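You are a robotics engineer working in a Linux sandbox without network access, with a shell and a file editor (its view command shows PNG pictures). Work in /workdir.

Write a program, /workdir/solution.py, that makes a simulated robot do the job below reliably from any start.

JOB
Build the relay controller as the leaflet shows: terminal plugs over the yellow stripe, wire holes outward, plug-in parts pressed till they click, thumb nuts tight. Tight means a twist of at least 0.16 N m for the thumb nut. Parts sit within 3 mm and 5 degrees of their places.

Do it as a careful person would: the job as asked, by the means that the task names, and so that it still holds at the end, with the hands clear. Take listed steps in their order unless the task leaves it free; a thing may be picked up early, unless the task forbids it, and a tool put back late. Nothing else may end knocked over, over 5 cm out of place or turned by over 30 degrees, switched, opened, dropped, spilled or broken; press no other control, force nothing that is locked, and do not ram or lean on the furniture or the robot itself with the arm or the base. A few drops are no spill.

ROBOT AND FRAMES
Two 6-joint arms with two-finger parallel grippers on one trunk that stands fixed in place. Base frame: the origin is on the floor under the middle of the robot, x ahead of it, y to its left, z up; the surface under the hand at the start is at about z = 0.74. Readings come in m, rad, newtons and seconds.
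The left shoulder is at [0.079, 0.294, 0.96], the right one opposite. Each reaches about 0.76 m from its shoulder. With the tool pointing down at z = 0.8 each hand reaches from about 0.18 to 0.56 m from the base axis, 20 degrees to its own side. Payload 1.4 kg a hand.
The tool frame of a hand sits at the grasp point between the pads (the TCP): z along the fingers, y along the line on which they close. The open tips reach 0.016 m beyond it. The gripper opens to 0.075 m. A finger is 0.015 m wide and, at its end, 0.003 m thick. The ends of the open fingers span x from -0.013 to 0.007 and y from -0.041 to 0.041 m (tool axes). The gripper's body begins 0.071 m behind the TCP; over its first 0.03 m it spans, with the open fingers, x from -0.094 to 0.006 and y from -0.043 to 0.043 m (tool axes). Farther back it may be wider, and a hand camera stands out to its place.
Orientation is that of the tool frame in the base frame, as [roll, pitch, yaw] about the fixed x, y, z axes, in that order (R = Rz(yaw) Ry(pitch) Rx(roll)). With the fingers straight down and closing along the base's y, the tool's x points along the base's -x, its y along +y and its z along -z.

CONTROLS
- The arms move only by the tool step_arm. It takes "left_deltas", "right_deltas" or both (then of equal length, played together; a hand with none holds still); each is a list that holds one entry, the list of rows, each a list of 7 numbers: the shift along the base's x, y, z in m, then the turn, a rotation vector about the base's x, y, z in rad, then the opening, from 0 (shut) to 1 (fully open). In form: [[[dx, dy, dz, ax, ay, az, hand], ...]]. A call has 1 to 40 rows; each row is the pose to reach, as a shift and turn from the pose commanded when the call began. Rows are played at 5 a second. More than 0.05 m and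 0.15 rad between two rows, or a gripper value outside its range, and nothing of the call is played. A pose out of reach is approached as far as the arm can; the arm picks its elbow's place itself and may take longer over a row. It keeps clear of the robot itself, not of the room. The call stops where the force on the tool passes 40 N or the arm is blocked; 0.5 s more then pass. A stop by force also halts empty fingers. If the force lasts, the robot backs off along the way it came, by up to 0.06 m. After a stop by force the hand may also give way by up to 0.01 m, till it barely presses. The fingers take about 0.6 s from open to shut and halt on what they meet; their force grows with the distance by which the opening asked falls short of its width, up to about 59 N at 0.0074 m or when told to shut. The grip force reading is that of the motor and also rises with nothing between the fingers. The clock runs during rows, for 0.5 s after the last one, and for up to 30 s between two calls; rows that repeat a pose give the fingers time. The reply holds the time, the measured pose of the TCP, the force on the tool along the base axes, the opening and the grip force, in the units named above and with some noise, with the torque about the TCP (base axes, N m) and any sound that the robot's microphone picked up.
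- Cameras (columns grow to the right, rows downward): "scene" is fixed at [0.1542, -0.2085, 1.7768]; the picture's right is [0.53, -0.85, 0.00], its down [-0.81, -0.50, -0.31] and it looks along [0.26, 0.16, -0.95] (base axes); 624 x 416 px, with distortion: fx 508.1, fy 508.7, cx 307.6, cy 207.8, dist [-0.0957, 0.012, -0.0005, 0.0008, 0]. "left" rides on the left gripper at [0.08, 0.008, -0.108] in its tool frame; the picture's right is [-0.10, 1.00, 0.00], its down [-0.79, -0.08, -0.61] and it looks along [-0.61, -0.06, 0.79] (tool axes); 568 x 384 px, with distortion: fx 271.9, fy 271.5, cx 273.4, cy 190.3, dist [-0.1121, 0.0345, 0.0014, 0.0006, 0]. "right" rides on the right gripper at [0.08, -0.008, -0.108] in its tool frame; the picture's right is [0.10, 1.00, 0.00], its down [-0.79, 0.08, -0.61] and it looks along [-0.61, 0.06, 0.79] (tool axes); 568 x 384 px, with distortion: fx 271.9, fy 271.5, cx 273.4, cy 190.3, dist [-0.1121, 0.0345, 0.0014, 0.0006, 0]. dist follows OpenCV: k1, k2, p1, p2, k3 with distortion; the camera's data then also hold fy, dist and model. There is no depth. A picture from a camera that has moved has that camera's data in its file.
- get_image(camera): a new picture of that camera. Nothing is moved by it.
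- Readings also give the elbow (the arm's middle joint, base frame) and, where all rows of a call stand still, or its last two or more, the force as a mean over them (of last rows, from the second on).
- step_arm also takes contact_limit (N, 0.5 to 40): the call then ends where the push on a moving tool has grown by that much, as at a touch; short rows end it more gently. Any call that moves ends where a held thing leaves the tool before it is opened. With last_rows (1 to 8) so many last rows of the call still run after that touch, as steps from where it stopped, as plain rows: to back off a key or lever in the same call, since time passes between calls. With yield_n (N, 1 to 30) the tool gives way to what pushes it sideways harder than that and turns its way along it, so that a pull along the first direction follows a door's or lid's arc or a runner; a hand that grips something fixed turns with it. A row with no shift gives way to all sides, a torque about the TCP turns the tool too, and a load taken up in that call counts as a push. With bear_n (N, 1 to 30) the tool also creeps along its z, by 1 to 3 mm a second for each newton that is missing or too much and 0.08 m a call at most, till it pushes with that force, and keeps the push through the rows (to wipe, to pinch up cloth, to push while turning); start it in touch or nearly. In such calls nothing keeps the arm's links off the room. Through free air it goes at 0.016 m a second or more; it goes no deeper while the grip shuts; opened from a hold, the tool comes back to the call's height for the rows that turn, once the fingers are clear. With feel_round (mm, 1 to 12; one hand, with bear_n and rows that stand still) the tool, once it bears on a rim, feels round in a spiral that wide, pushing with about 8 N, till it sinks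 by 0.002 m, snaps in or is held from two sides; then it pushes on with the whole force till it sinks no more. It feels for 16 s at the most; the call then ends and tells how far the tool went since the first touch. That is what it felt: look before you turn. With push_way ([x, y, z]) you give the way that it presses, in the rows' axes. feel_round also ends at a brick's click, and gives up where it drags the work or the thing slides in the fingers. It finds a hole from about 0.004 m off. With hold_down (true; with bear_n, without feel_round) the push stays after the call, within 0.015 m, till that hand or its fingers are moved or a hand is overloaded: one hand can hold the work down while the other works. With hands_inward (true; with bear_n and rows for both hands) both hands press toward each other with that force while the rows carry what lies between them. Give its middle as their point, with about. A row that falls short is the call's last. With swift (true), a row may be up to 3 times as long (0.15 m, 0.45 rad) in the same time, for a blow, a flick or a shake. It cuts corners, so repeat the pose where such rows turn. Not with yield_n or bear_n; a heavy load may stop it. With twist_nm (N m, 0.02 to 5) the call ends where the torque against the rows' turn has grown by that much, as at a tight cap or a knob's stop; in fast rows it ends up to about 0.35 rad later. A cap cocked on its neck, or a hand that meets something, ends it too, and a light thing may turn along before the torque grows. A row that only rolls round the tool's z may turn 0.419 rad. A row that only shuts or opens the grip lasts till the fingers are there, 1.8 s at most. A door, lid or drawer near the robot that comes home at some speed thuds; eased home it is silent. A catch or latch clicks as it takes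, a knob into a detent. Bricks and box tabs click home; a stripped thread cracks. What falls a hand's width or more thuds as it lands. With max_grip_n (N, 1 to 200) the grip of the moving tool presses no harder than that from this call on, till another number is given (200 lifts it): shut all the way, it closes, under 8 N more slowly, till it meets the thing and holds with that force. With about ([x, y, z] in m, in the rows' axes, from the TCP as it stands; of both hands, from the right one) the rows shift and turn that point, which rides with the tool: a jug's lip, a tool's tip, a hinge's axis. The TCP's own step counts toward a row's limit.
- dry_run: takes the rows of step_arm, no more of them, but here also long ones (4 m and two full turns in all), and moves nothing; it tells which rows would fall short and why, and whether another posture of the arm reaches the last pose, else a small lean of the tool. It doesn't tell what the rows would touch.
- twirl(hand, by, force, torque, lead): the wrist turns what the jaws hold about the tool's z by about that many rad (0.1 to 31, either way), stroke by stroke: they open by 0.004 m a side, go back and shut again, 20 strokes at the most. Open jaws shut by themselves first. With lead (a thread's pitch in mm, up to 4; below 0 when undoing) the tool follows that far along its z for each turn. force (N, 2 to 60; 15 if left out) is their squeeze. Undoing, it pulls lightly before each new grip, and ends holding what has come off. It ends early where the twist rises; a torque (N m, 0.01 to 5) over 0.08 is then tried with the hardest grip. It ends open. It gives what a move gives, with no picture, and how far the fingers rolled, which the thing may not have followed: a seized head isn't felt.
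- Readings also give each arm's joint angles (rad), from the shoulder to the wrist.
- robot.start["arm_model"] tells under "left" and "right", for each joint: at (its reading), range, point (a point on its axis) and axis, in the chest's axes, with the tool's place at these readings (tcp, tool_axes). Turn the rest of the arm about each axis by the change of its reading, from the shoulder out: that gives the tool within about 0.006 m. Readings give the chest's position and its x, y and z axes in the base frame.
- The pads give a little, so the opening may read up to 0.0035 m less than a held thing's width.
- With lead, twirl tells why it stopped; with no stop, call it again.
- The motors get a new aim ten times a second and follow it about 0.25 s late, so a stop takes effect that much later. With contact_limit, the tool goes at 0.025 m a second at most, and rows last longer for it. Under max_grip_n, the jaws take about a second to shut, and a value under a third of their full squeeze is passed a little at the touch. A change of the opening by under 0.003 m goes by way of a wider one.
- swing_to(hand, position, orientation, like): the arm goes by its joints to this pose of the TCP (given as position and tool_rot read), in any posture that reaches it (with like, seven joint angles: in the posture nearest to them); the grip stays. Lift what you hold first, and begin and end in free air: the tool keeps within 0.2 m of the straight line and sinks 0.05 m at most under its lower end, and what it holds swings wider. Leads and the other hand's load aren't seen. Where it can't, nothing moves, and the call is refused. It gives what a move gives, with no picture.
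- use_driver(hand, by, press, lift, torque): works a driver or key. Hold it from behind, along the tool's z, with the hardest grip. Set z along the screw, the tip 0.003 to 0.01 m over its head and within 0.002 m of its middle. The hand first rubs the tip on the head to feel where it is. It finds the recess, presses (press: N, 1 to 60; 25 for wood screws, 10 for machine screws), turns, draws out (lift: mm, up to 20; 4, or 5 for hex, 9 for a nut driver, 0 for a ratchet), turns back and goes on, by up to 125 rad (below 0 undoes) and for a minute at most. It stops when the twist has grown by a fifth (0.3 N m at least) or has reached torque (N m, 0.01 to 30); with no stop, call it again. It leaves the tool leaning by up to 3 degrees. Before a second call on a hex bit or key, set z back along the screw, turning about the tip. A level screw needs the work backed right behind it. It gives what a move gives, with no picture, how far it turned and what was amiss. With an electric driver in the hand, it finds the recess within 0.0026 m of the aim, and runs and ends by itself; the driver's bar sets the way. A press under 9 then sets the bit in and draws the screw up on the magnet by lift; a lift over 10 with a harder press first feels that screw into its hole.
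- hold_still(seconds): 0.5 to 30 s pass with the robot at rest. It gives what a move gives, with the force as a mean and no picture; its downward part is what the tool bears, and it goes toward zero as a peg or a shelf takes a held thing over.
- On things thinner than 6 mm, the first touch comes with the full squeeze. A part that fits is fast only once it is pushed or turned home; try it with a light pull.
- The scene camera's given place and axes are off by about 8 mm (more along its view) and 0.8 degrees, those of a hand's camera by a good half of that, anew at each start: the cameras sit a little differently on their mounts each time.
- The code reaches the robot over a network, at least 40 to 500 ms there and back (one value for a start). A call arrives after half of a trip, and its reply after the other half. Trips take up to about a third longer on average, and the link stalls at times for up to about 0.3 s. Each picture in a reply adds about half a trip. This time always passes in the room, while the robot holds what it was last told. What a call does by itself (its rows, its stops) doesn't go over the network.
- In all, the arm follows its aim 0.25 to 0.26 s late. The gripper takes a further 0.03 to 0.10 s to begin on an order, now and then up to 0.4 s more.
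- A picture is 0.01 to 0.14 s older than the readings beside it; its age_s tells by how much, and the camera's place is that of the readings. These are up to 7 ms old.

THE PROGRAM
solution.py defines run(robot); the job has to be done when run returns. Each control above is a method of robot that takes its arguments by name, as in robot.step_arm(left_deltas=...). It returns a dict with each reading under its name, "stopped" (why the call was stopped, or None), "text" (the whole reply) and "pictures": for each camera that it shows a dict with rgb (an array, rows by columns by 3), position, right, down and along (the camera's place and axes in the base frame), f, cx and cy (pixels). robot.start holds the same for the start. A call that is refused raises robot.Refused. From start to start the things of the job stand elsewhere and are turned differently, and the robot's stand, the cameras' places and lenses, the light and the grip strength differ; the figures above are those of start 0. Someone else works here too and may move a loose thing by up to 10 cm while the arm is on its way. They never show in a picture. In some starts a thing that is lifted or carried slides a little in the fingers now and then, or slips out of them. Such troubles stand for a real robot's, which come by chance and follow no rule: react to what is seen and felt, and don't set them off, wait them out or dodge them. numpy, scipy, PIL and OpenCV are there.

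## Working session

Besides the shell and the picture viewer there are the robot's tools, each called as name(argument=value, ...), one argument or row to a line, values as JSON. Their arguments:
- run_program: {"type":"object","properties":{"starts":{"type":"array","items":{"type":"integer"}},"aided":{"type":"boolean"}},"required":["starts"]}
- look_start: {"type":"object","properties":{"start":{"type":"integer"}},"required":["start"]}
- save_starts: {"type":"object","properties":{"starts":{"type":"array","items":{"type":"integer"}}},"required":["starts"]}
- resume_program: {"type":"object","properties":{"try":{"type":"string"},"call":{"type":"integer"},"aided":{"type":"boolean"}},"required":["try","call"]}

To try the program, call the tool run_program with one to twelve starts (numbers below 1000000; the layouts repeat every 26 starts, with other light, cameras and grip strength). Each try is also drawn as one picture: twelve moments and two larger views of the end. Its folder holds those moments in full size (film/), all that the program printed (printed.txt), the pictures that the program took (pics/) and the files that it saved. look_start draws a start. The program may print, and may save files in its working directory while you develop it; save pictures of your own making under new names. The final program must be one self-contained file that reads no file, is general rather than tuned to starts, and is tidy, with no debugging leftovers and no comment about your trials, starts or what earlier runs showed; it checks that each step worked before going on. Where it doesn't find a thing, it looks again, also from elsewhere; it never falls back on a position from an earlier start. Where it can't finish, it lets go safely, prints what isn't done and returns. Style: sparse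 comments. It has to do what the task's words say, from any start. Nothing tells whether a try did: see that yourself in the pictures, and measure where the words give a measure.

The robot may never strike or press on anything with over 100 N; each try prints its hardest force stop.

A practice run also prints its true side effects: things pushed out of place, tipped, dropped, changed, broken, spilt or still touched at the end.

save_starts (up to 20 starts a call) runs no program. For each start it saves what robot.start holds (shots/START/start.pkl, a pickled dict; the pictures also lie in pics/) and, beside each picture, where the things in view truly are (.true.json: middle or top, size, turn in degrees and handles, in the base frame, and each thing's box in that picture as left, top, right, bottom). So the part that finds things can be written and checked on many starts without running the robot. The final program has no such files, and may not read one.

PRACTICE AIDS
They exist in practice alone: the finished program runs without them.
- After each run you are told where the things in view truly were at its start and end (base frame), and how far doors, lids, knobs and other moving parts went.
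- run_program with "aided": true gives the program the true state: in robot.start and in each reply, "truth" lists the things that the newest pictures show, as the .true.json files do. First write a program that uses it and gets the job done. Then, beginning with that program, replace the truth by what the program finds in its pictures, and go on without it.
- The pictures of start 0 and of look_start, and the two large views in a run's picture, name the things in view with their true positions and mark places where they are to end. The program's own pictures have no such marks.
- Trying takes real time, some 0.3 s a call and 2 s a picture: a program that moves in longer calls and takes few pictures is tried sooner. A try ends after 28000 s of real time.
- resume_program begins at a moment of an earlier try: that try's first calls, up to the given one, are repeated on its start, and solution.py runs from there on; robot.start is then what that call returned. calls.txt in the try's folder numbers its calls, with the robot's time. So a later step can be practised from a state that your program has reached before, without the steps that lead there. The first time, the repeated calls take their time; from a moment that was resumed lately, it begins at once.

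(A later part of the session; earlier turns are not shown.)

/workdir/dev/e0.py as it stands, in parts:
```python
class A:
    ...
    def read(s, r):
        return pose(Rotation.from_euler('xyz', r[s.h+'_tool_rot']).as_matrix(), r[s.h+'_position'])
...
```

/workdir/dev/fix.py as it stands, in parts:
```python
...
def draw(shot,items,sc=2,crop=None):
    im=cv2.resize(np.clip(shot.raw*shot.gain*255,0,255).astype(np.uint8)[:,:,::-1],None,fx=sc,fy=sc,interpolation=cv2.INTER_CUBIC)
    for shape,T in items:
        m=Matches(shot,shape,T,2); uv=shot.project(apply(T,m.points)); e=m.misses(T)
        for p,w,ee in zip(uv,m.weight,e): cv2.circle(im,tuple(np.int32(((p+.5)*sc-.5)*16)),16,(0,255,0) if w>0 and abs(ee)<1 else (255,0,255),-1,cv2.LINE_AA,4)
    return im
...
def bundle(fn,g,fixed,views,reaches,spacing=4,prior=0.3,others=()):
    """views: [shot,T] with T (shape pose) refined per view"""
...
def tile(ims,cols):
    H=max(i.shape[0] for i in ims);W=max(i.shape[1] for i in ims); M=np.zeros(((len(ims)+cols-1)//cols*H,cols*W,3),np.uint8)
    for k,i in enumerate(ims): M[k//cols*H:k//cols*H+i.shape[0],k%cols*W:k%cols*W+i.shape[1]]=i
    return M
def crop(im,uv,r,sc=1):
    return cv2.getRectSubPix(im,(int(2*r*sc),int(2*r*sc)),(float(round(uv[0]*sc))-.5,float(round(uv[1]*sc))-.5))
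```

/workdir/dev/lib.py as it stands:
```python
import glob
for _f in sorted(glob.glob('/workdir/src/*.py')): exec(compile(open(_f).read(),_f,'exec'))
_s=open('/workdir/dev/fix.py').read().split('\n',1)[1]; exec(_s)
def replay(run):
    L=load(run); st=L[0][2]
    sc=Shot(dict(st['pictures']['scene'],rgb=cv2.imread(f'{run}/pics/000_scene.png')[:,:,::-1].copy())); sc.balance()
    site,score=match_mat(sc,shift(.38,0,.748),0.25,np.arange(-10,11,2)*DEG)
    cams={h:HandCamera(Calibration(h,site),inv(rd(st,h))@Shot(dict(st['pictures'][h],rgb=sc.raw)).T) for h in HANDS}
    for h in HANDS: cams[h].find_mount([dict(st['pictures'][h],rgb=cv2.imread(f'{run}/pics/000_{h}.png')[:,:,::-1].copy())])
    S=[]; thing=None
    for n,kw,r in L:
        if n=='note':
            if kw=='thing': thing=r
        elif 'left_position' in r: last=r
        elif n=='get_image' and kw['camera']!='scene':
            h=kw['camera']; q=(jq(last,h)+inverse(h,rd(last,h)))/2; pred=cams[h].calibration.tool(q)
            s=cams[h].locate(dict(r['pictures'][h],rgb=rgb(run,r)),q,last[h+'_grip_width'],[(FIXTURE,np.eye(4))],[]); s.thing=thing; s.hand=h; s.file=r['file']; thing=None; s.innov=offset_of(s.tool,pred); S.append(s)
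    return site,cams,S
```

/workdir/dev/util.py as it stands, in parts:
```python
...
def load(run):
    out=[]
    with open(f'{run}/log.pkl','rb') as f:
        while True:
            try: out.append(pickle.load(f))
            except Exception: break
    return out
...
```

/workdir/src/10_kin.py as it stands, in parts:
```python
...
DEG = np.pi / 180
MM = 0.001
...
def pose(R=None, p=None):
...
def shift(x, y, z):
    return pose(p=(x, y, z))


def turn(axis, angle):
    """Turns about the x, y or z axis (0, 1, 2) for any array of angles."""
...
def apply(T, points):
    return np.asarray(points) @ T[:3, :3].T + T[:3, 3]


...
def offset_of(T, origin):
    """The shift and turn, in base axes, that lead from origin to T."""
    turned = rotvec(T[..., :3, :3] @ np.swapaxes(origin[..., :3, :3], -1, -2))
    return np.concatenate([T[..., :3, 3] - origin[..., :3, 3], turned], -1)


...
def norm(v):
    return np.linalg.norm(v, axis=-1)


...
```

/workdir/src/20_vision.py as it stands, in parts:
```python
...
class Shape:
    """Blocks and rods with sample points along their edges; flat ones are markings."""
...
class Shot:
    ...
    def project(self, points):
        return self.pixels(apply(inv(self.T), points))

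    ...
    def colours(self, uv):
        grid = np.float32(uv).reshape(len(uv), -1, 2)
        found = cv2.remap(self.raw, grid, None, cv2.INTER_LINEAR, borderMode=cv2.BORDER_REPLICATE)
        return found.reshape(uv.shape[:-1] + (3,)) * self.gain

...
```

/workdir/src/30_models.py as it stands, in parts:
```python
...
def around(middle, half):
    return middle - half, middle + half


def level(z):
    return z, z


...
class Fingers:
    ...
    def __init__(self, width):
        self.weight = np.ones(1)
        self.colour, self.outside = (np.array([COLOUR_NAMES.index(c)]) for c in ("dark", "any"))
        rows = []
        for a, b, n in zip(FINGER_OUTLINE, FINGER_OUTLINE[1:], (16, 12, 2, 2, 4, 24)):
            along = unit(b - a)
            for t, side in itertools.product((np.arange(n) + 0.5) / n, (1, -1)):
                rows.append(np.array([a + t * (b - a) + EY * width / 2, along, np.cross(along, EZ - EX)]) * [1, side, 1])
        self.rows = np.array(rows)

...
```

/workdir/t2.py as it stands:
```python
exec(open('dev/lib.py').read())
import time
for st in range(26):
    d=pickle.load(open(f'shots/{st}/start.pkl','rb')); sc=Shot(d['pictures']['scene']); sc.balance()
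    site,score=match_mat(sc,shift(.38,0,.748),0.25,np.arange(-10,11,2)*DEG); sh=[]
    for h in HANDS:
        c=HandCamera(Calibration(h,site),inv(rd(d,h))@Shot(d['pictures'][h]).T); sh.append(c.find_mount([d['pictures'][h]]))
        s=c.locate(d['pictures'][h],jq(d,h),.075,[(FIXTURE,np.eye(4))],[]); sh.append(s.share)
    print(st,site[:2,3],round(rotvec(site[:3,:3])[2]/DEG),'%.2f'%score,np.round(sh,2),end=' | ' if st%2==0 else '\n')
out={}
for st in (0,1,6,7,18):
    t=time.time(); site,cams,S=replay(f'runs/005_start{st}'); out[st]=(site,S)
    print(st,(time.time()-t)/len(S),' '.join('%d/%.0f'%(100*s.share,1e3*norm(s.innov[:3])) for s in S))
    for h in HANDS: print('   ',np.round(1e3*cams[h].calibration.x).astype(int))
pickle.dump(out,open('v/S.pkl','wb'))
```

View /workdir/start0/pics/000_scene.png

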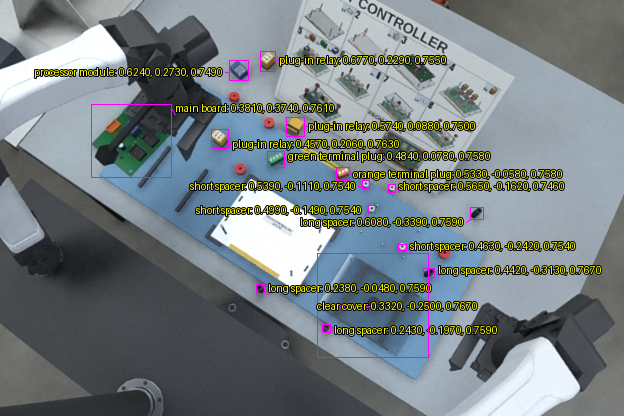

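```bash
cd /workdir && sed -i 's/np.cross(along, EZ - EX)/np.cross(along, EX - EZ)/' src/30_models.py && python - <<'E'
import numpy as np
F=np.array([[7.3, 21.34, -46.35], [7.29, 7.34, -12.91], [7.06, 2.53, 14.69], [6.39, 0.05, 14.67],[-4.11, 0.14, 15.15], [-16.57, 0.11, 1.28], [-48.42, 2.29, -33.78]])
for a,b in zip(F,F[1:]):
    al=(b-a)/np.linalg.norm(b-a); print(np.round(np.cross(al,[1,0,-1]),2))
E
time python t2.py
```

```text
[0.39 0.92 0.39]
[0.17 0.98 0.17]
[ 0.97 -0.27  0.97]
[-0.01 -0.95 -0.01]
[ 0.   -1.41  0.  ]
[-0.05 -1.41 -0.05]
0 [ 0.355 -0.01 ] 0 0.58 [0.92 0.76 0.95 0.75] | 1 [ 0.415 -0.025] 0 0.32 [0.91 0.63 0.94 0.74]
2 [0.3641 0.0245] 2 0.51 [0.91 0.69 0.95 0.65] | 3 [0.41 0.01] 0 0.53 [0.87 0.53 0.94 0.57]
4 [ 0.415 -0.03 ] 0 0.50 [0.93 0.57 0.95 0.65] | 5 [ 0.405 -0.07 ] 0 0.42 [0.93 0.7  0.94 0.68]
6 [0.345 0.045] 0 0.51 [0.92 0.58 0.94 0.74] | 7 [ 0.335 -0.145] 0 0.54 [0.93 0.6  0.94 0.74]
8 [ 0.39 -0.01] 0 0.52 [0.92 0.61 0.96 0.63] | 9 [ 0.3369 -0.0565] 2 0.55 [0.95 0.77 0.92 0.8 ]
10 [ 0.4  -0.06] 0 0.46 [0.91 0.65 0.91 0.7 ] | 11 [0.3511 0.031 ] -2 0.57 [0.92 0.64 0.95 0.56]
12 [ 0.39 -0.13] 0 0.58 [0.9  0.63 0.95 0.65] | 13 [ 0.355 -0.055] 0 0.49 [0.91 0.68 0.94 0.67]
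14 [0.3221 0.0621] -2 0.45 [0.92 0.6  0.9  0.68] | 15 [ 0.335 -0.165] 0 0.52 [0.93 0.6  0.93 0.57]
16 [ 0.44  -0.065] 0 0.49 [0.88 0.54 0.91 0.6 ] | 17 [ 0.35  -0.105] 0 0.49 [0.91 0.62 0.95 0.69]
18 [ 0.4   -0.045] 0 0.52 [0.94 0.62 0.96 0.69] | 19 [ 0.39 -0.03] 0 0.43 [0.94 0.45 0.91 0.63]
20 [ 0.405 -0.07 ] 0 0.58 [0.91 0.43 0.93 0.72] | 21 [ 0.41  -0.135] 0 0.53 [0.91 0.66 0.93 0.76]
22 [0.3755 0.0152] -2 0.46 [0.95 0.71 0.92 0.77] | 23 [ 0.37  -0.115] 0 0.50 [0.94 0.71 0.93 0.66]
24 [ 0.3458 -0.1189] -2 0.56 [0.89 0.74 0.92 0.8 ] | 25 [ 0.3895 -0.0153] -2 0.56 [0.91 0.68 0.94 0.76]
0 0.04482734203338623 74/12 74/1 81/1 68/1 82/1 59/2 69/1 63/1 78/2 66/0 70/0 54/0 41/1 49/0 66/1 67/0 66/1 66/1 75/1 84/0 60/12 73/7 77/2 75/1 67/1 55/2 81/2 61/0 61/1 56/1 61/1 53/1 74/1 65/1 61/1 57/1 55/1 52/1 63/0 68/0 53/1 76/1 59/0 69/1 58/1 69/1 66/0 59/1 72/1 67/1 67/2 64/1
    [  3  -5   1   0 -14   0  -1   0   1   0  -3   0   0   4  -8 -23   5 -11   0   1   1   7  11   0]
    [ 11  -6   1   2 -17   3  -1   0   1  -2  -1   2   3   6   0  -3 -19  52   0   1   2   7  13   0]
1 0.04188669355292069 62/30 71/3 65/2 72/1 55/1 66/2 49/1 45/1 48/2 44/1 48/0 30/0 17/0 17/0 44/1 57/1 60/1 66/1 37/2 56/1 18/0 43/1 24/0 25/0 27/0 14/0 20/0 50/2 44/1 36/1 0/0 74/29 69/9 78/2 67/1 72/1 68/1 69/1 43/1 57/3 51/1 64/1 52/1 81/1 66/1 64/1 70/1 69/0 65/1 62/1 76/1 61/0 65/2 61/2 68/1 60/0 61/1
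    [ 26 -21   0  -2 -11  -4  -1   0   0   3  -4   0  -4   3  -1  21  22  -8   0   0   1   8  10   0]
    [ 25 -24  -3   4 -25  -3  -1   0   0   0   0   1  -3   5   2  14  27  39   0   1   2   6  10   0]
6 0.04064996540546417 56/2 72/1 64/1 73/2 47/1 63/2 62/3 59/1 49/1 23/0 31/0 43/2 50/1 44/2 44/1 40/0 16/0 10/0 6/0 67/2 57/1 30/0 49/1 41/1 68/1 51/1 63/1 57/1 65/1 53/1 53/1 45/1 45/1 32/0 47/1 44/0 46/1 11/0 9/0 62/2 70/3 71/0 60/1 73/1 63/1 79/2 78/1 57/1 55/2 47/2 61/1 57/1 56/1 66/1 60/1 58/1 50/0 56/1 57/1 72/1 55/2 58/1 59/0 51/1
    [-10   1   1  -1 -20  -3  -1   0   0   0  -1   0  -3   6   2 -43  14  -4   0   1   0   8   9   0]
    [ 1 -3 -1 -1 -8 -3 -1  0  1 -3 -3  0 -3 -6  1  4 28  1  0  1  0  9 14  0]
7 0.039700535477184856 41/11 38/4 59/3 52/2 46/1 65/2 35/1 42/2 30/0 42/2 47/1 49/2 61/2 52/1 56/1 38/1 28/0 47/1 49/0 55/1 65/1 28/0 73/1 36/1 51/2 60/2 68/1 37/1 73/15 67/1 65/2 59/0 77/1 70/1 71/3 68/1 65/1 52/2 67/2 76/2 72/1 86/1 71/1 71/1 68/1 72/0 79/1 75/1 74/0 70/1 70/0 65/1 66/1 80/0 52/1 10/0 64/1 58/1 45/1 44/1 54/0
    [-12  10  -2   1  -8   3  -2   0   2   1  -4   0   3 -36  23 -26 -26   7   0   2   0  10   7   0]
    [ -4   9   0   1 -24  -1  -2   0   1   0   0   1  -1   8   5  25  13  16   0   1   1   8   7   0]
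18 0.03810170011700324 44/10 69/3 56/2 64/1 42/1 63/2 48/2 48/0 28/0 51/1 51/1 43/0 38/1 18/0 40/1 48/0 65/1 68/1 33/0 35/1 28/0 39/1 18/0 30/0 26/0 30/0 32/0 25/0 66/13 68/7 69/2 65/1 67/1 62/1 84/3 69/1 66/2 62/1 66/1 71/2 67/1 70/0 76/2 65/1 63/1 59/0 64/1 61/0 65/1 58/1 65/1 58/0 61/1
    [  2   9  -2   1  -8   2  -1   0   2   2  -2   0   2 -20   1 -12  -8   3   0   1   1   8   7   0]
    [ 12   8   1   4 -14   4  -1   0   0   0  -3   2   4   0   6  18 -19  57   0   1   1   8  14   0]
real	0m24.747s
user	0m24.156s
sys	0m0.703s
```

```bash
cd /workdir && cat > t3.py <<'E'
exec(open('dev/lib.py').read())
D=pickle.load(open('v/S.pkl','rb'))
for st,(site,S) in D.items():
    seen={}
    for i,s in enumerate(S):
        if s.thing: seen.setdefault((s.thing['name'],s.thing['tilt']),[s.thing]).append(i)
    for k,v in seen.items(): print(st,k,v[0]['centre'],v[0].get('yaw'),v[0]['size'],v[1:])
print(v[0])
S=D[0][1]
ims=[cv2.resize(s.raw[:,:,::-1],None,fx=1.2,fy=1.2) for s in S if s.thing and s.thing['name']=='main board'][:6]
cv2.imwrite('v/a.png',tile(ims,3))
E
python t3.py
```

```text
0 ('main board', 0) [0.381, 0.374, 0.761] 174.0 [0.18, 0.125, 0.027] [6, 7, 8, 9, 10, 11, 12, 13]
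0 ('plug-in relay', 0) [0.457, 0.206, 0.763] -5.0 [0.02, 0.028, 0.03] [14, 15, 16, 17, 18, 19]
0 ('short spacer', 0) [0.463, -0.242, 0.754] 123.0 [0.013, 0.013, 0.012] [26, 27, 28, 29, 30, 31]
0 ('long spacer', 0) [0.442, -0.313, 0.767] -42.0 [0.013, 0.013, 0.038] [32, 33, 34, 35, 36, 37, 38, 39]
0 ('clear cover', 0) [0.332, -0.25, 0.767] -90.0 [0.18, 0.125, 0.022] [40, 41, 42, 43, 44, 45, 46, 47]
1 ('main board', 5) [0.378, 0.345, 0.765] -90.0 [0.18, 0.125, 0.027] [6, 7, 8, 9, 10, 11, 12, 13]
1 ('plug-in relay', 0) [0.507, 0.202, 0.763] -5.0 [0.02, 0.028, 0.03] [14, 15, 16, 17, 18, 19]
1 ('green terminal plug', 90) [0.494, 0.4, 0.747] -167.0 [0.032, 0.015, 0.021] [20, 21, 22, 23, 24, 25]
1 ('processor module', 0) [0.583, 0.366, 0.757] -50.0 [0.026, 0.036, 0.019] [26, 27, 28, 29, 30]
1 ('short spacer', 0) [0.473, -0.355, 0.754] 47.0 [0.013, 0.013, 0.012] [37, 38, 39, 40, 41, 42]
1 ('long spacer', 0) [0.528, -0.199, 0.767] 115.0 [0.013, 0.013, 0.038] [43, 44, 45, 46, 47, 48]
1 ('clear cover', 0) [0.382, -0.25, 0.767] -90.0 [0.18, 0.125, 0.022] [49, 50, 51, 52, 53, 54, 55, 56]
6 ('long spacer', 0) [0.57, 0.224, 0.759] 20.0 [0.013, 0.013, 0.038] [6, 7, 8, 9, 10, 53, 54, 55, 56, 57, 58]
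6 ('main board', 5) [0.326, 0.387, 0.766] 4.0 [0.18, 0.125, 0.027] [11, 12, 13, 14, 15, 16, 17, 18]
6 ('plug-in relay', 0) [0.255, 0.243, 0.763] 147.0 [0.02, 0.028, 0.03] [19, 20, 21, 22, 23, 24, 25, 26]
6 ('green terminal plug', 0) [0.523, 0.28, 0.758] -64.0 [0.032, 0.015, 0.021] [27, 28, 29, 30, 31, 32]
6 ('processor module', 22) [0.466, 0.439, 0.756] -131.0 [0.026, 0.036, 0.019] [33, 34, 35, 36, 37, 38]
6 ('short spacer', 0) [0.452, -0.286, 0.754] 40.0 [0.013, 0.013, 0.012] [45, 46, 47, 48, 49, 50, 51, 52]
6 ('thumb nut', 0) [0.476, -0.239, 0.755] -81.0 [0.024, 0.024, 0.014] [59, 60, 61, 62, 63]
7 ('plug-in relay', 90) [0.404, 0.264, 0.75] 24.0 [0.02, 0.028, 0.03] [6, 7, 8, 9, 10, 11, 12, 13]
7 ('plug-in relay', 0) [0.443, 0.213, 0.763] 177.0 [0.02, 0.028, 0.03] [14, 15, 16, 17, 18, 19, 20, 21]
7 ('orange terminal plug', 0) [0.489, 0.191, 0.758] 138.0 [0.024, 0.015, 0.021] [22, 23, 24, 25, 26, 27]
7 ('short spacer', 90) [0.573, -0.217, 0.746] -82.0 [0.013, 0.013, 0.012] [34, 35, 36, 37, 38]
7 ('long spacer', 0) [0.236, -0.282, 0.759] -28.0 [0.013, 0.013, 0.038] [39, 40, 41, 42, 43, 44, 45, 46]
7 ('short spacer', 0) [0.544, -0.191, 0.754] -82.0 [0.013, 0.013, 0.012] [47, 48, 49, 50, 51, 52]
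7 ('clear cover', 5) [0.288, -0.458, 0.767] -84.0 [0.18, 0.125, 0.022] [53, 54, 55, 56, 57, 58, 59, 60]
18 ('main board', 0) [0.36, 0.196, 0.769] 11.0 [0.18, 0.125, 0.027] [6, 7, 8, 9, 10, 11, 12, 13]
18 ('green terminal plug', 0) [0.537, 0.158, 0.758] 21.0 [0.032, 0.015, 0.021] [14, 15, 16, 17, 18, 19]
18 ('processor module', 0) [0.421, 0.323, 0.757] -34.0 [0.026, 0.036, 0.019] [20, 21, 22, 23, 24, 25, 26, 27]
18 ('short spacer', 0) [0.568, -0.262, 0.754] 161.0 [0.013, 0.013, 0.012] [34, 35, 36, 37, 38]
18 ('long spacer', 0) [0.541, -0.212, 0.767] 123.0 [0.013, 0.013, 0.038] [39, 40, 41, 42, 43, 44]
18 ('clear cover', 0) [0.394, -0.286, 0.767] -105.0 [0.18, 0.125, 0.022] [45, 46, 47, 48, 49, 50, 51, 52]
{'name': 'clear cover', 'centre': [0.394, -0.286, 0.767], 'size': [0.18, 0.125, 0.022], 'yaw': -105.0, 'tilt': 0, 'foot_top_z': [0.756, 0.778]}
```

View /workdir/v/a.png

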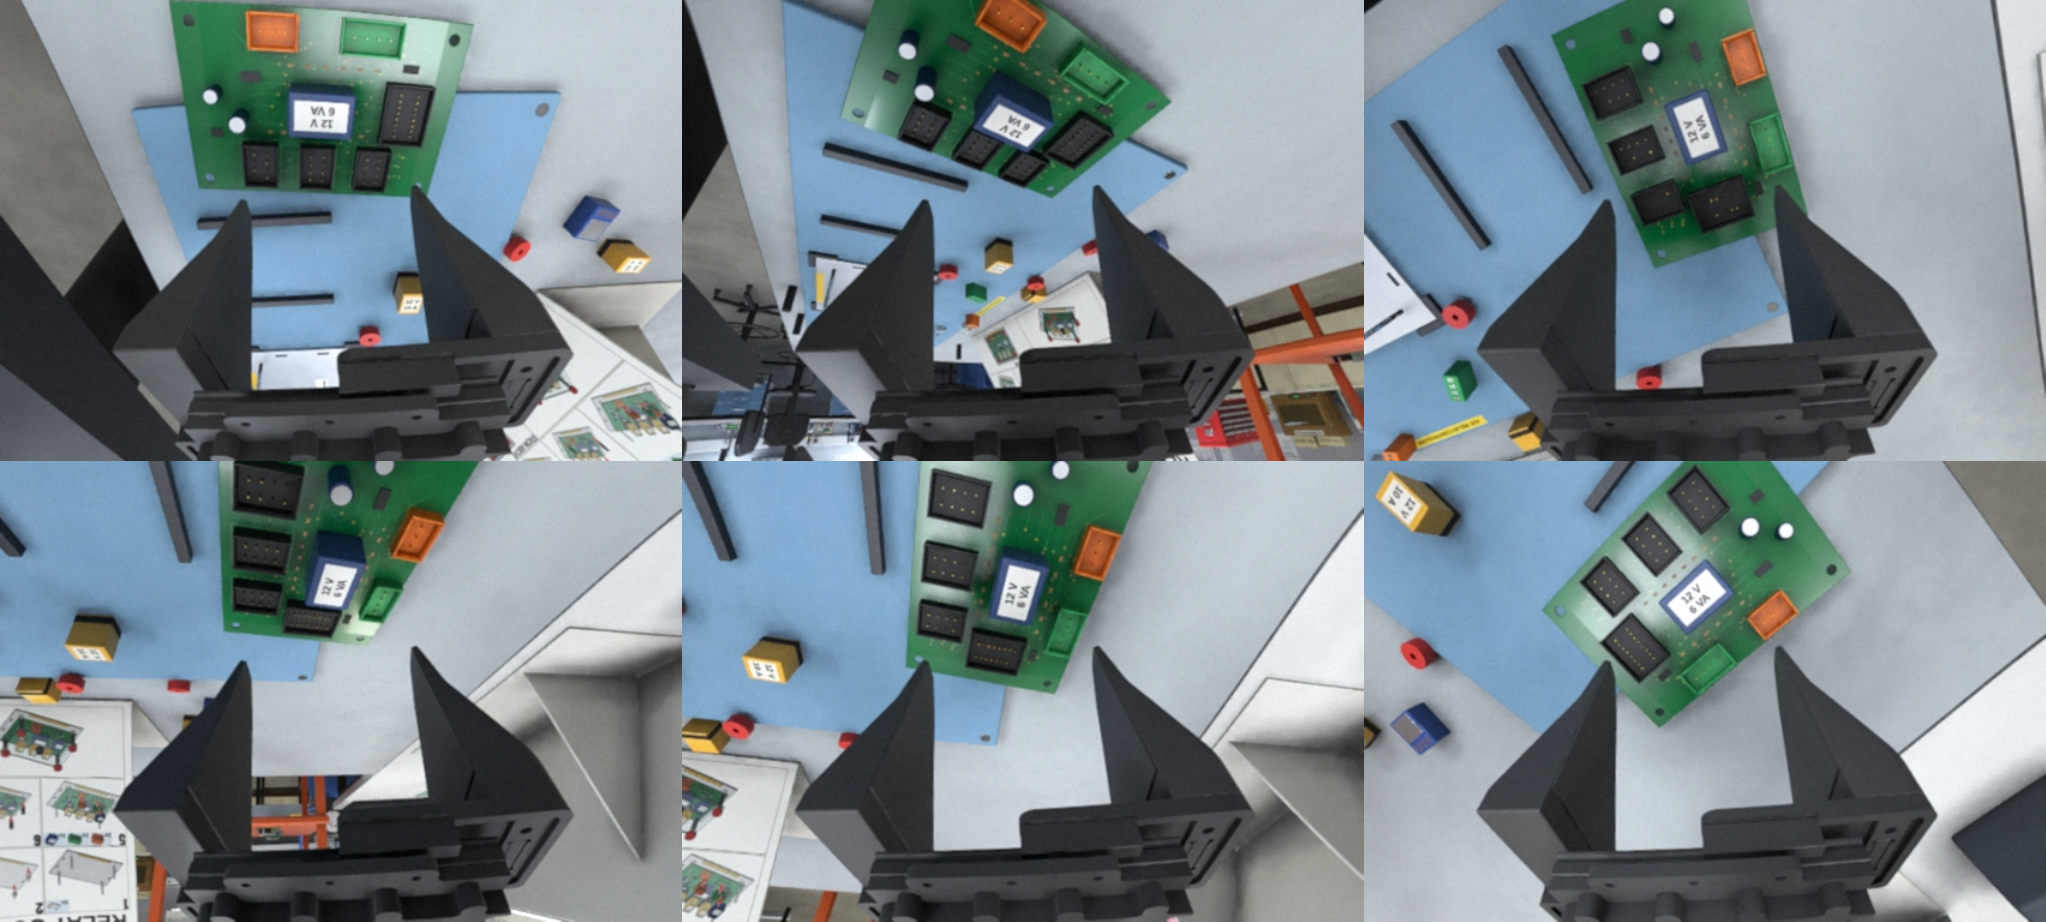

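```bash
cd /workdir && cat >> dev/lib.py <<'E'
TRUE_SITE={0:(.342,0),1:(.392,0),6:(.342,.05),7:(.342,-.15),18:(.392,-.05)}
def truth_pose(st,t):
    c=np.array(t['centre'])-[*TRUE_SITE[st],.748]
    return pose(p=c)@turn(2,(t['yaw']+90)*DEG)@shift(0,0,-t['size'][2]/2)
def rect(s,T,xs,ys,z,sc=5,grid=10):
    X,Y=np.meshgrid(np.arange(xs,-xs,-1/sc),np.arange(ys,-ys,-1/sc),indexing='ij')
    im=np.clip(s.colours(s.project(apply(T,np.stack([X,Y,0*X+z],-1)*MM)))*255,0,255).astype(np.uint8)[:,:,::-1].copy()
    if grid:
        for x in range(-(xs//grid)*grid,xs+1,grid):
            for y in range(-(ys//grid)*grid,ys+1,grid): cv2.circle(im,(int((ys-y)*sc),int((xs-x)*sc)),2 if x%50==0 and y%50==0 else 1,(0,0,255) if x and y else (0,255,255),-1)
    return im
E
cat > t3.py <<'E'
exec(open('dev/lib.py').read())
D=pickle.load(open('v/S.pkl','rb'))
S=D[0][1]; T=truth_pose(0,S[6].thing); S2=D[18][1]; T2=truth_pose(18,S2[6].thing)
cv2.imwrite('v/a.png',tile([rect(S[11],T,70,100,1.6),rect(S[11],T,70,100,9.6),rect(S2[8],T2,70,100,9.6),rect(S2[8],T2,70,100,27)],2))
E
python t3.py
```

```text
(no output)
```

View /workdir/v/a.png

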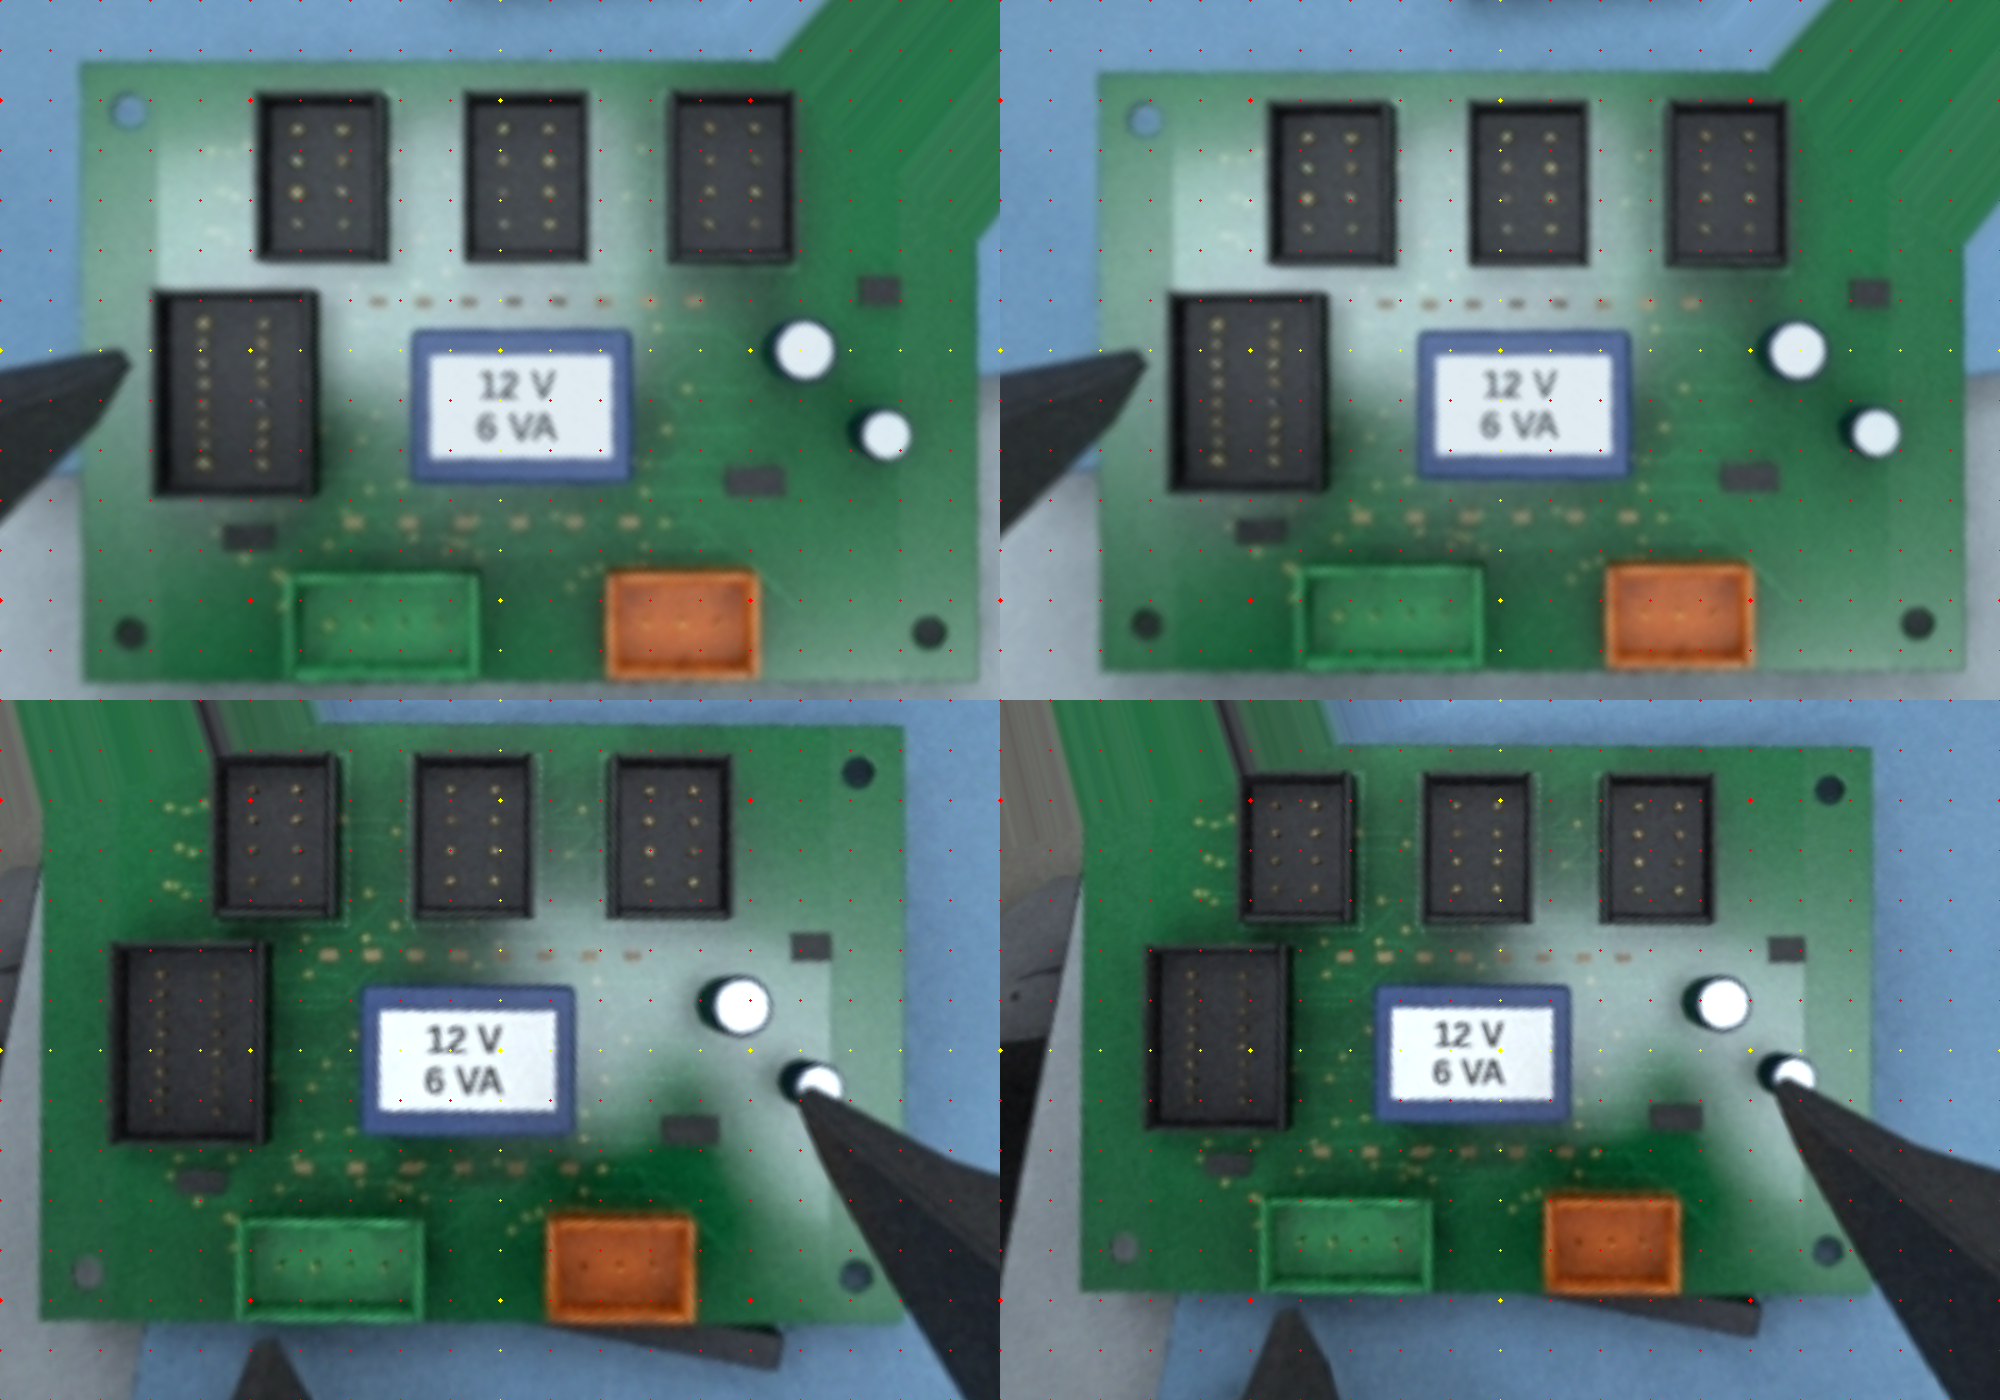

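```bash
cd /workdir && sed -i 's/^TRUE_SITE=.*/TRUE_SITE={0:(.347,-.005),1:(.397,-.005),6:(.347,.045),7:(.347,-.155),18:(.397,-.055)}/' dev/lib.py && cat > t3.py <<'E'
exec(open('dev/lib.py').read())
D=pickle.load(open('v/S.pkl','rb'))
g=dict(bx=62.5,by=90,bz=1.6,hx=52.5,hy=80,hr=3.5,rx=38,ry=40,rw=12,rl=16,rz=8,mx=-4,my=58,mw=15,ml=20,mz=8,gx=-50,gy=28,gw=18,gl=9.5,gz=10,ox=-50,oy=-30,ow=14,ol=9.5,oz=10,
 tx=-6,ty=0,tw=20,tl=14,tz=27,lw=17,ll=10,c1x=4,c1y=-54,c1r=5.5,c1z=18,c2x=-12,c2y=-68,c2r=4.5,c2z=15)
def board(g):
    g=type('g',(),g)
    S=[box(g.bx,g.by,(0,g.bz),'green')]
    S+=[rod(a*g.hx,b*g.hy,g.hr,level(g.bz),'any','green') for a,b in CORNERS]
    S+=[box(around(g.rx,g.rl),around(k*g.ry,g.rw),(g.bz,g.rz),'dark') for k in (-1,0,1)]
    S+=[box(around(g.mx,g.ml),around(g.my,g.mw),(g.bz,g.mz),'dark'),box(around(g.gx,g.gl),around(g.gy,g.gw),(g.bz,g.gz),'green',weight=.5),box(around(g.ox,g.ol),around(g.oy,g.ow),(g.bz,g.oz),'orange'),
        box(around(g.tx,g.tl),around(g.ty,g.tw),(g.bz,g.tz),'navy'),box(around(g.tx,g.ll),around(g.ty,g.lw),level(g.tz),'white','navy'),
        rod(g.c1x,g.c1y,g.c1r,(g.bz,g.c1z),'any'),rod(g.c2x,g.c2y,g.c2r,(g.bz,g.c2z),'any')]
    return S
views=[[s,truth_pose(st,s.thing)] for st in (0,1,6,18) for s in D[st][1] if s.thing and s.thing['name']=='main board']
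g=bundle(board,g,set(g),views,(16,10,6,4))
g=bundle(board,g,{'hx','hy'},views,(4,3,3,2,2,2,1.5,1.5),spacing=3)
cv2.imwrite('v/a.png',tile([crop(draw(s,[(Shape(board(g),3),T)],3),s.project(T[:3,3]),140,3) for s,T in [views[i] for i in (1,3,25,27)]],2))
for (s,T),st in zip(views,[0]*8+[1]*8+[6]*8+[18]*8): 
    if st in(0,18): print(np.round(1e3*offset_of(T,truth_pose(st,s.thing)),1),round(s.share,2))
E
python t3.py
```

```text
Traceback (most recent call last):
  File "/workdir/t3.py", line 15, in <module>
    g=bundle(board,g,set(g),views,(16,10,6,4))
  File "<string>", line 52, in bundle
IndexError: too many indices for array: array is 1-dimensional, but 2 were indexed
```

View /workdir/v/a.png

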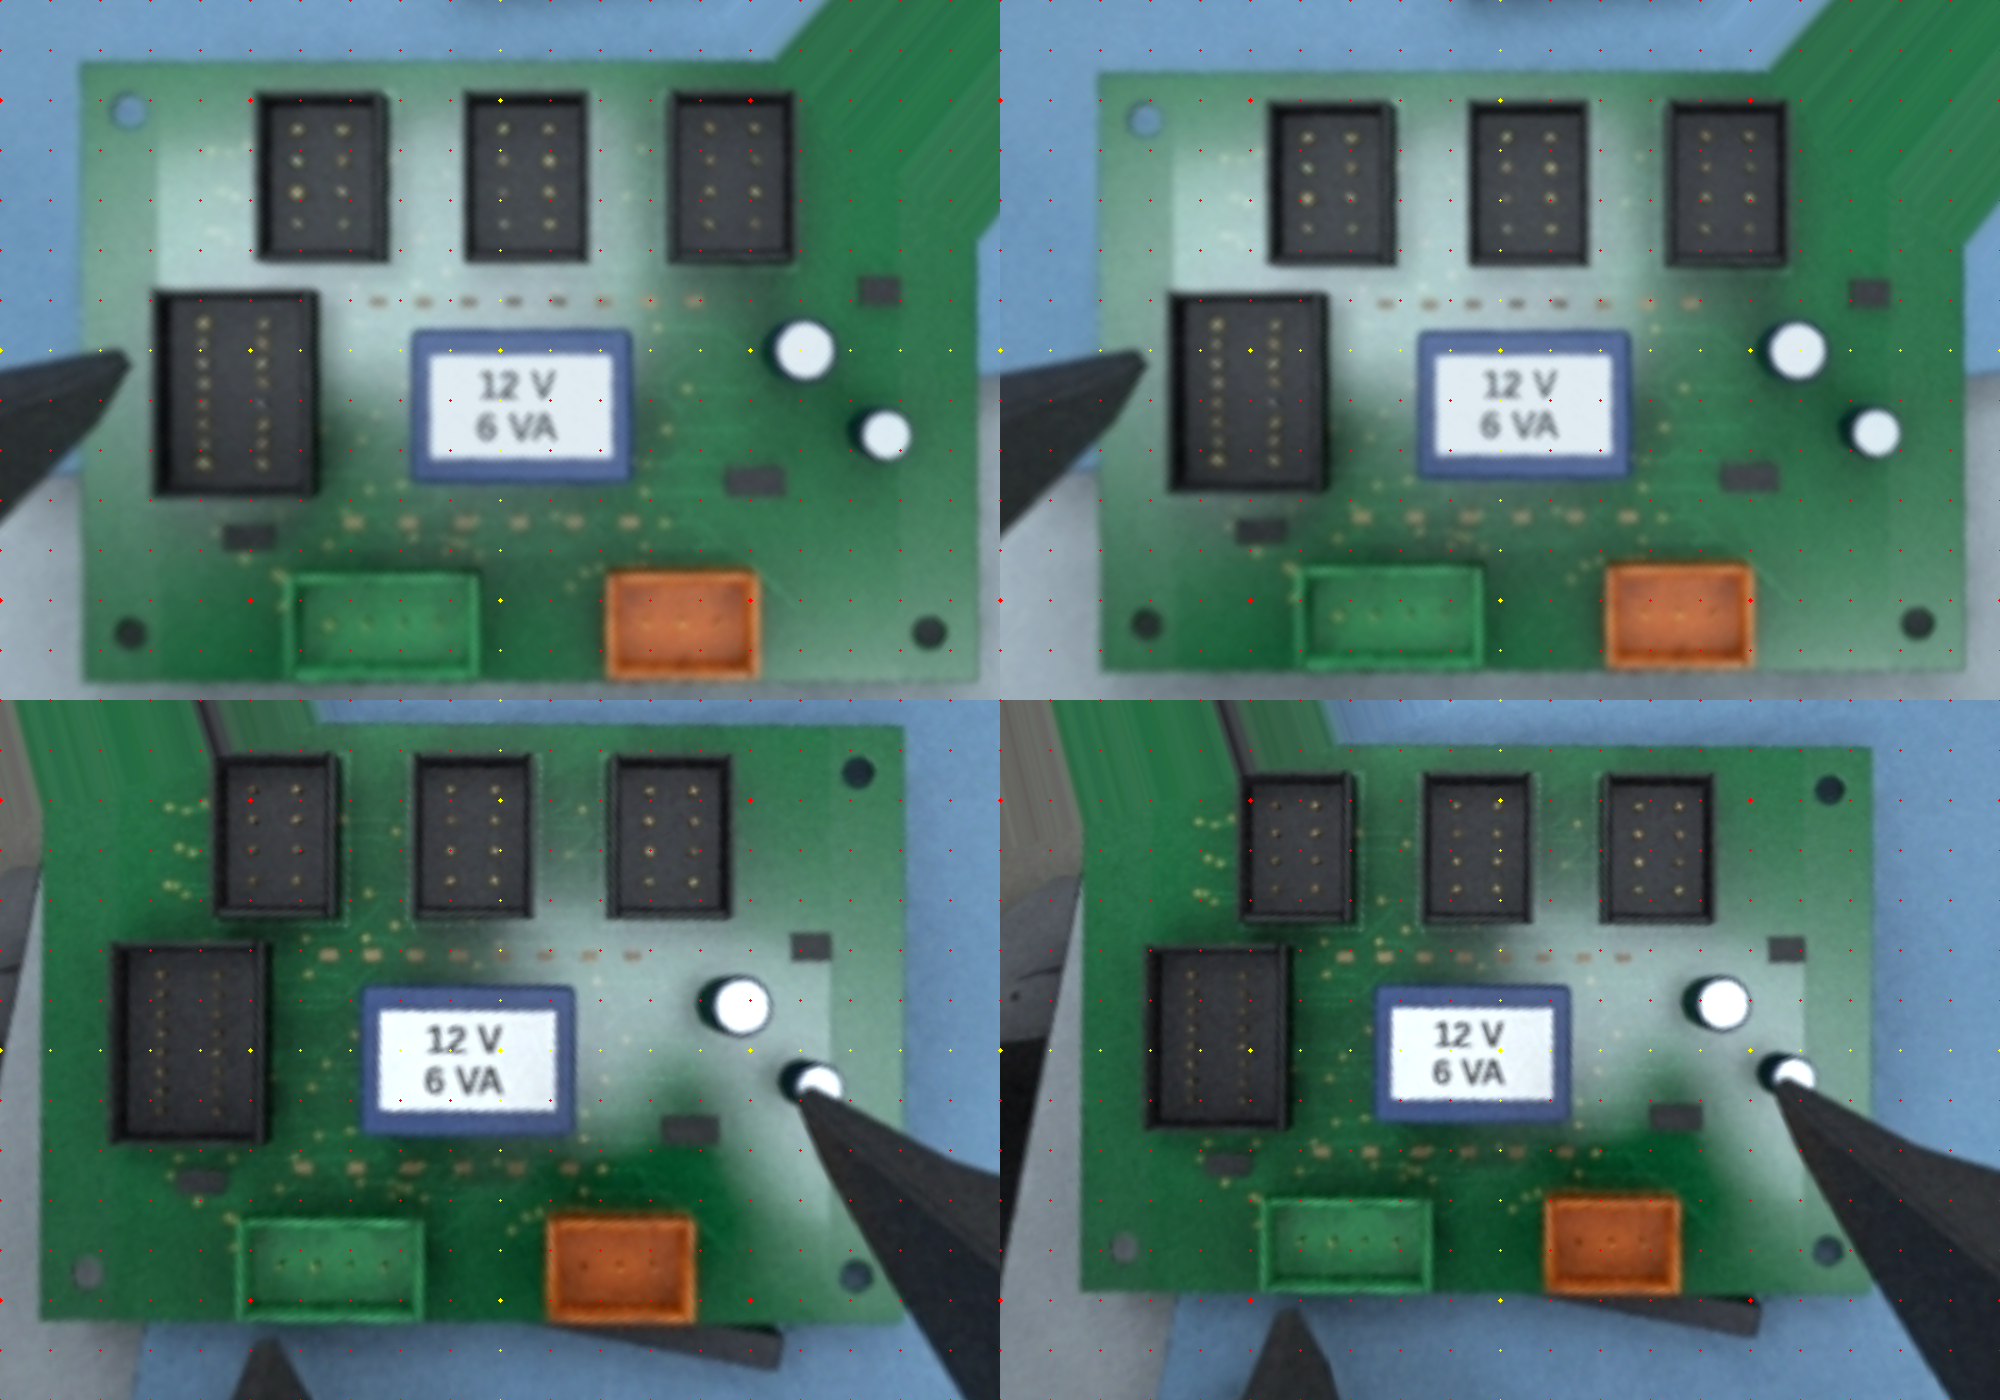

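```bash
cd /workdir && sed -i "s/g=bundle(board,g,set(g),views/g=bundle(board,g,set(g)-{'c1z'},views/; s/,3),s.project(T\[:3,3\]),140,3) for s,T in \[views\[i\] for i in (1,3,25,27)\]\],2)/,3),s.project(T[:3,3]),125,3) for s,T in [views[i] for i in (3,27)]],2)/" t3.py && python t3.py
```

```text
share 0.60 med 0.65 c1z=17.65(±0.2)
share 0.73 med 0.23 bx=62.42, by=89.97, bz=0.65(±0.2), hr=3.14, rx=37.90, ry=39.89, rw=12.12, rl=16.26, rz=9.20(±0.2), mx=-4.14, my=56.97, mw=15.15, ml=20.09, mz=9.04(±0.2), gx=-49.29, gy=27.82, gw=17.90, gl=9.50, gz=8.53(±0.2), ox=-49.43, oy=-30.14, ow=14.68, ol=9.49, oz=9.54(±0.2), tx=-6.15, ty=-0.03, tw=19.32, tl=13.33, tz=26.26(±0.2), lw=16.22, ll=9.22, c1x=3.89, c1y=-52.00, c1r=5.14, c1z=19.09(±0.2), c2x=-12.12, c2y=-67.99, c2r=4.23, c2z=15.08(±0.3)
[ 0.1 -0.   0.6  3.8  2.7 -1.4] 0.7
[ 0.  -0.1  1.1  0.8  3.6 -2.1] 0.64
[ 0.  -0.   0.6  7.5  1.1 -1.1] 0.79
[ 0.7 -0.   0.8  4.2 -1.9 -0. ] 0.67
[ 0.1 -0.1  0.7 -3.1  1.7 -1.4] 0.71
[-0.2 -0.2  0.5  6.6  2.1  1.7] 0.54
[ 0.  -1.4  0.7  0.9 -1.  -3.2] 0.41
[-0.1 -0.5  0.4  2.9  4.3  0.6] 0.49
[ 0.2  0.1  1.  -2.8  1.3 -2.8] 0.49
[-0.1  0.3  0.9 -4.4  2.   1. ] 0.49
[-1.6 -1.   0.2 -8.3  1.  -4.2] 0.29
[ 0.2 -0.4  0.5 -2.1  1.4 -2.2] 0.52
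[ 0.4 -0.4  0.1 -4.1  0.3 -2.6] 0.51
[-0.1 -0.  -0.1 -5.8  0.2  0.6] 0.43
[ 0.5 -0.1  0.8 -1.8 -2.3 -2.5] 0.39
[ 0.8 -0.1  0.3 -4.4 -1.4  2.7] 0.19
```

```bash
cd /workdir && cat > t4.py <<'E'
exec(open('dev/lib.py').read())
D=pickle.load(open('v/S.pkl','rb'))
ims=[]
for st,ii in ((0,(40,42,44)),(18,(45,47,50))):
    for i in ii:
        s=D[st][1][i]; ims.append(cv2.resize(s.raw[:,:,::-1],None,fx=1.15,fy=1.15))
for st,i in ((0,42),(18,47),(1,51)):
    s=D[st][1][i]; ims.append(rect(s,truth_pose(st,s.thing),70,100,3,sc=3.2))
cv2.imwrite('v/a.png',tile(ims,3))
E
python t4.py
```

```text
(no output)
```

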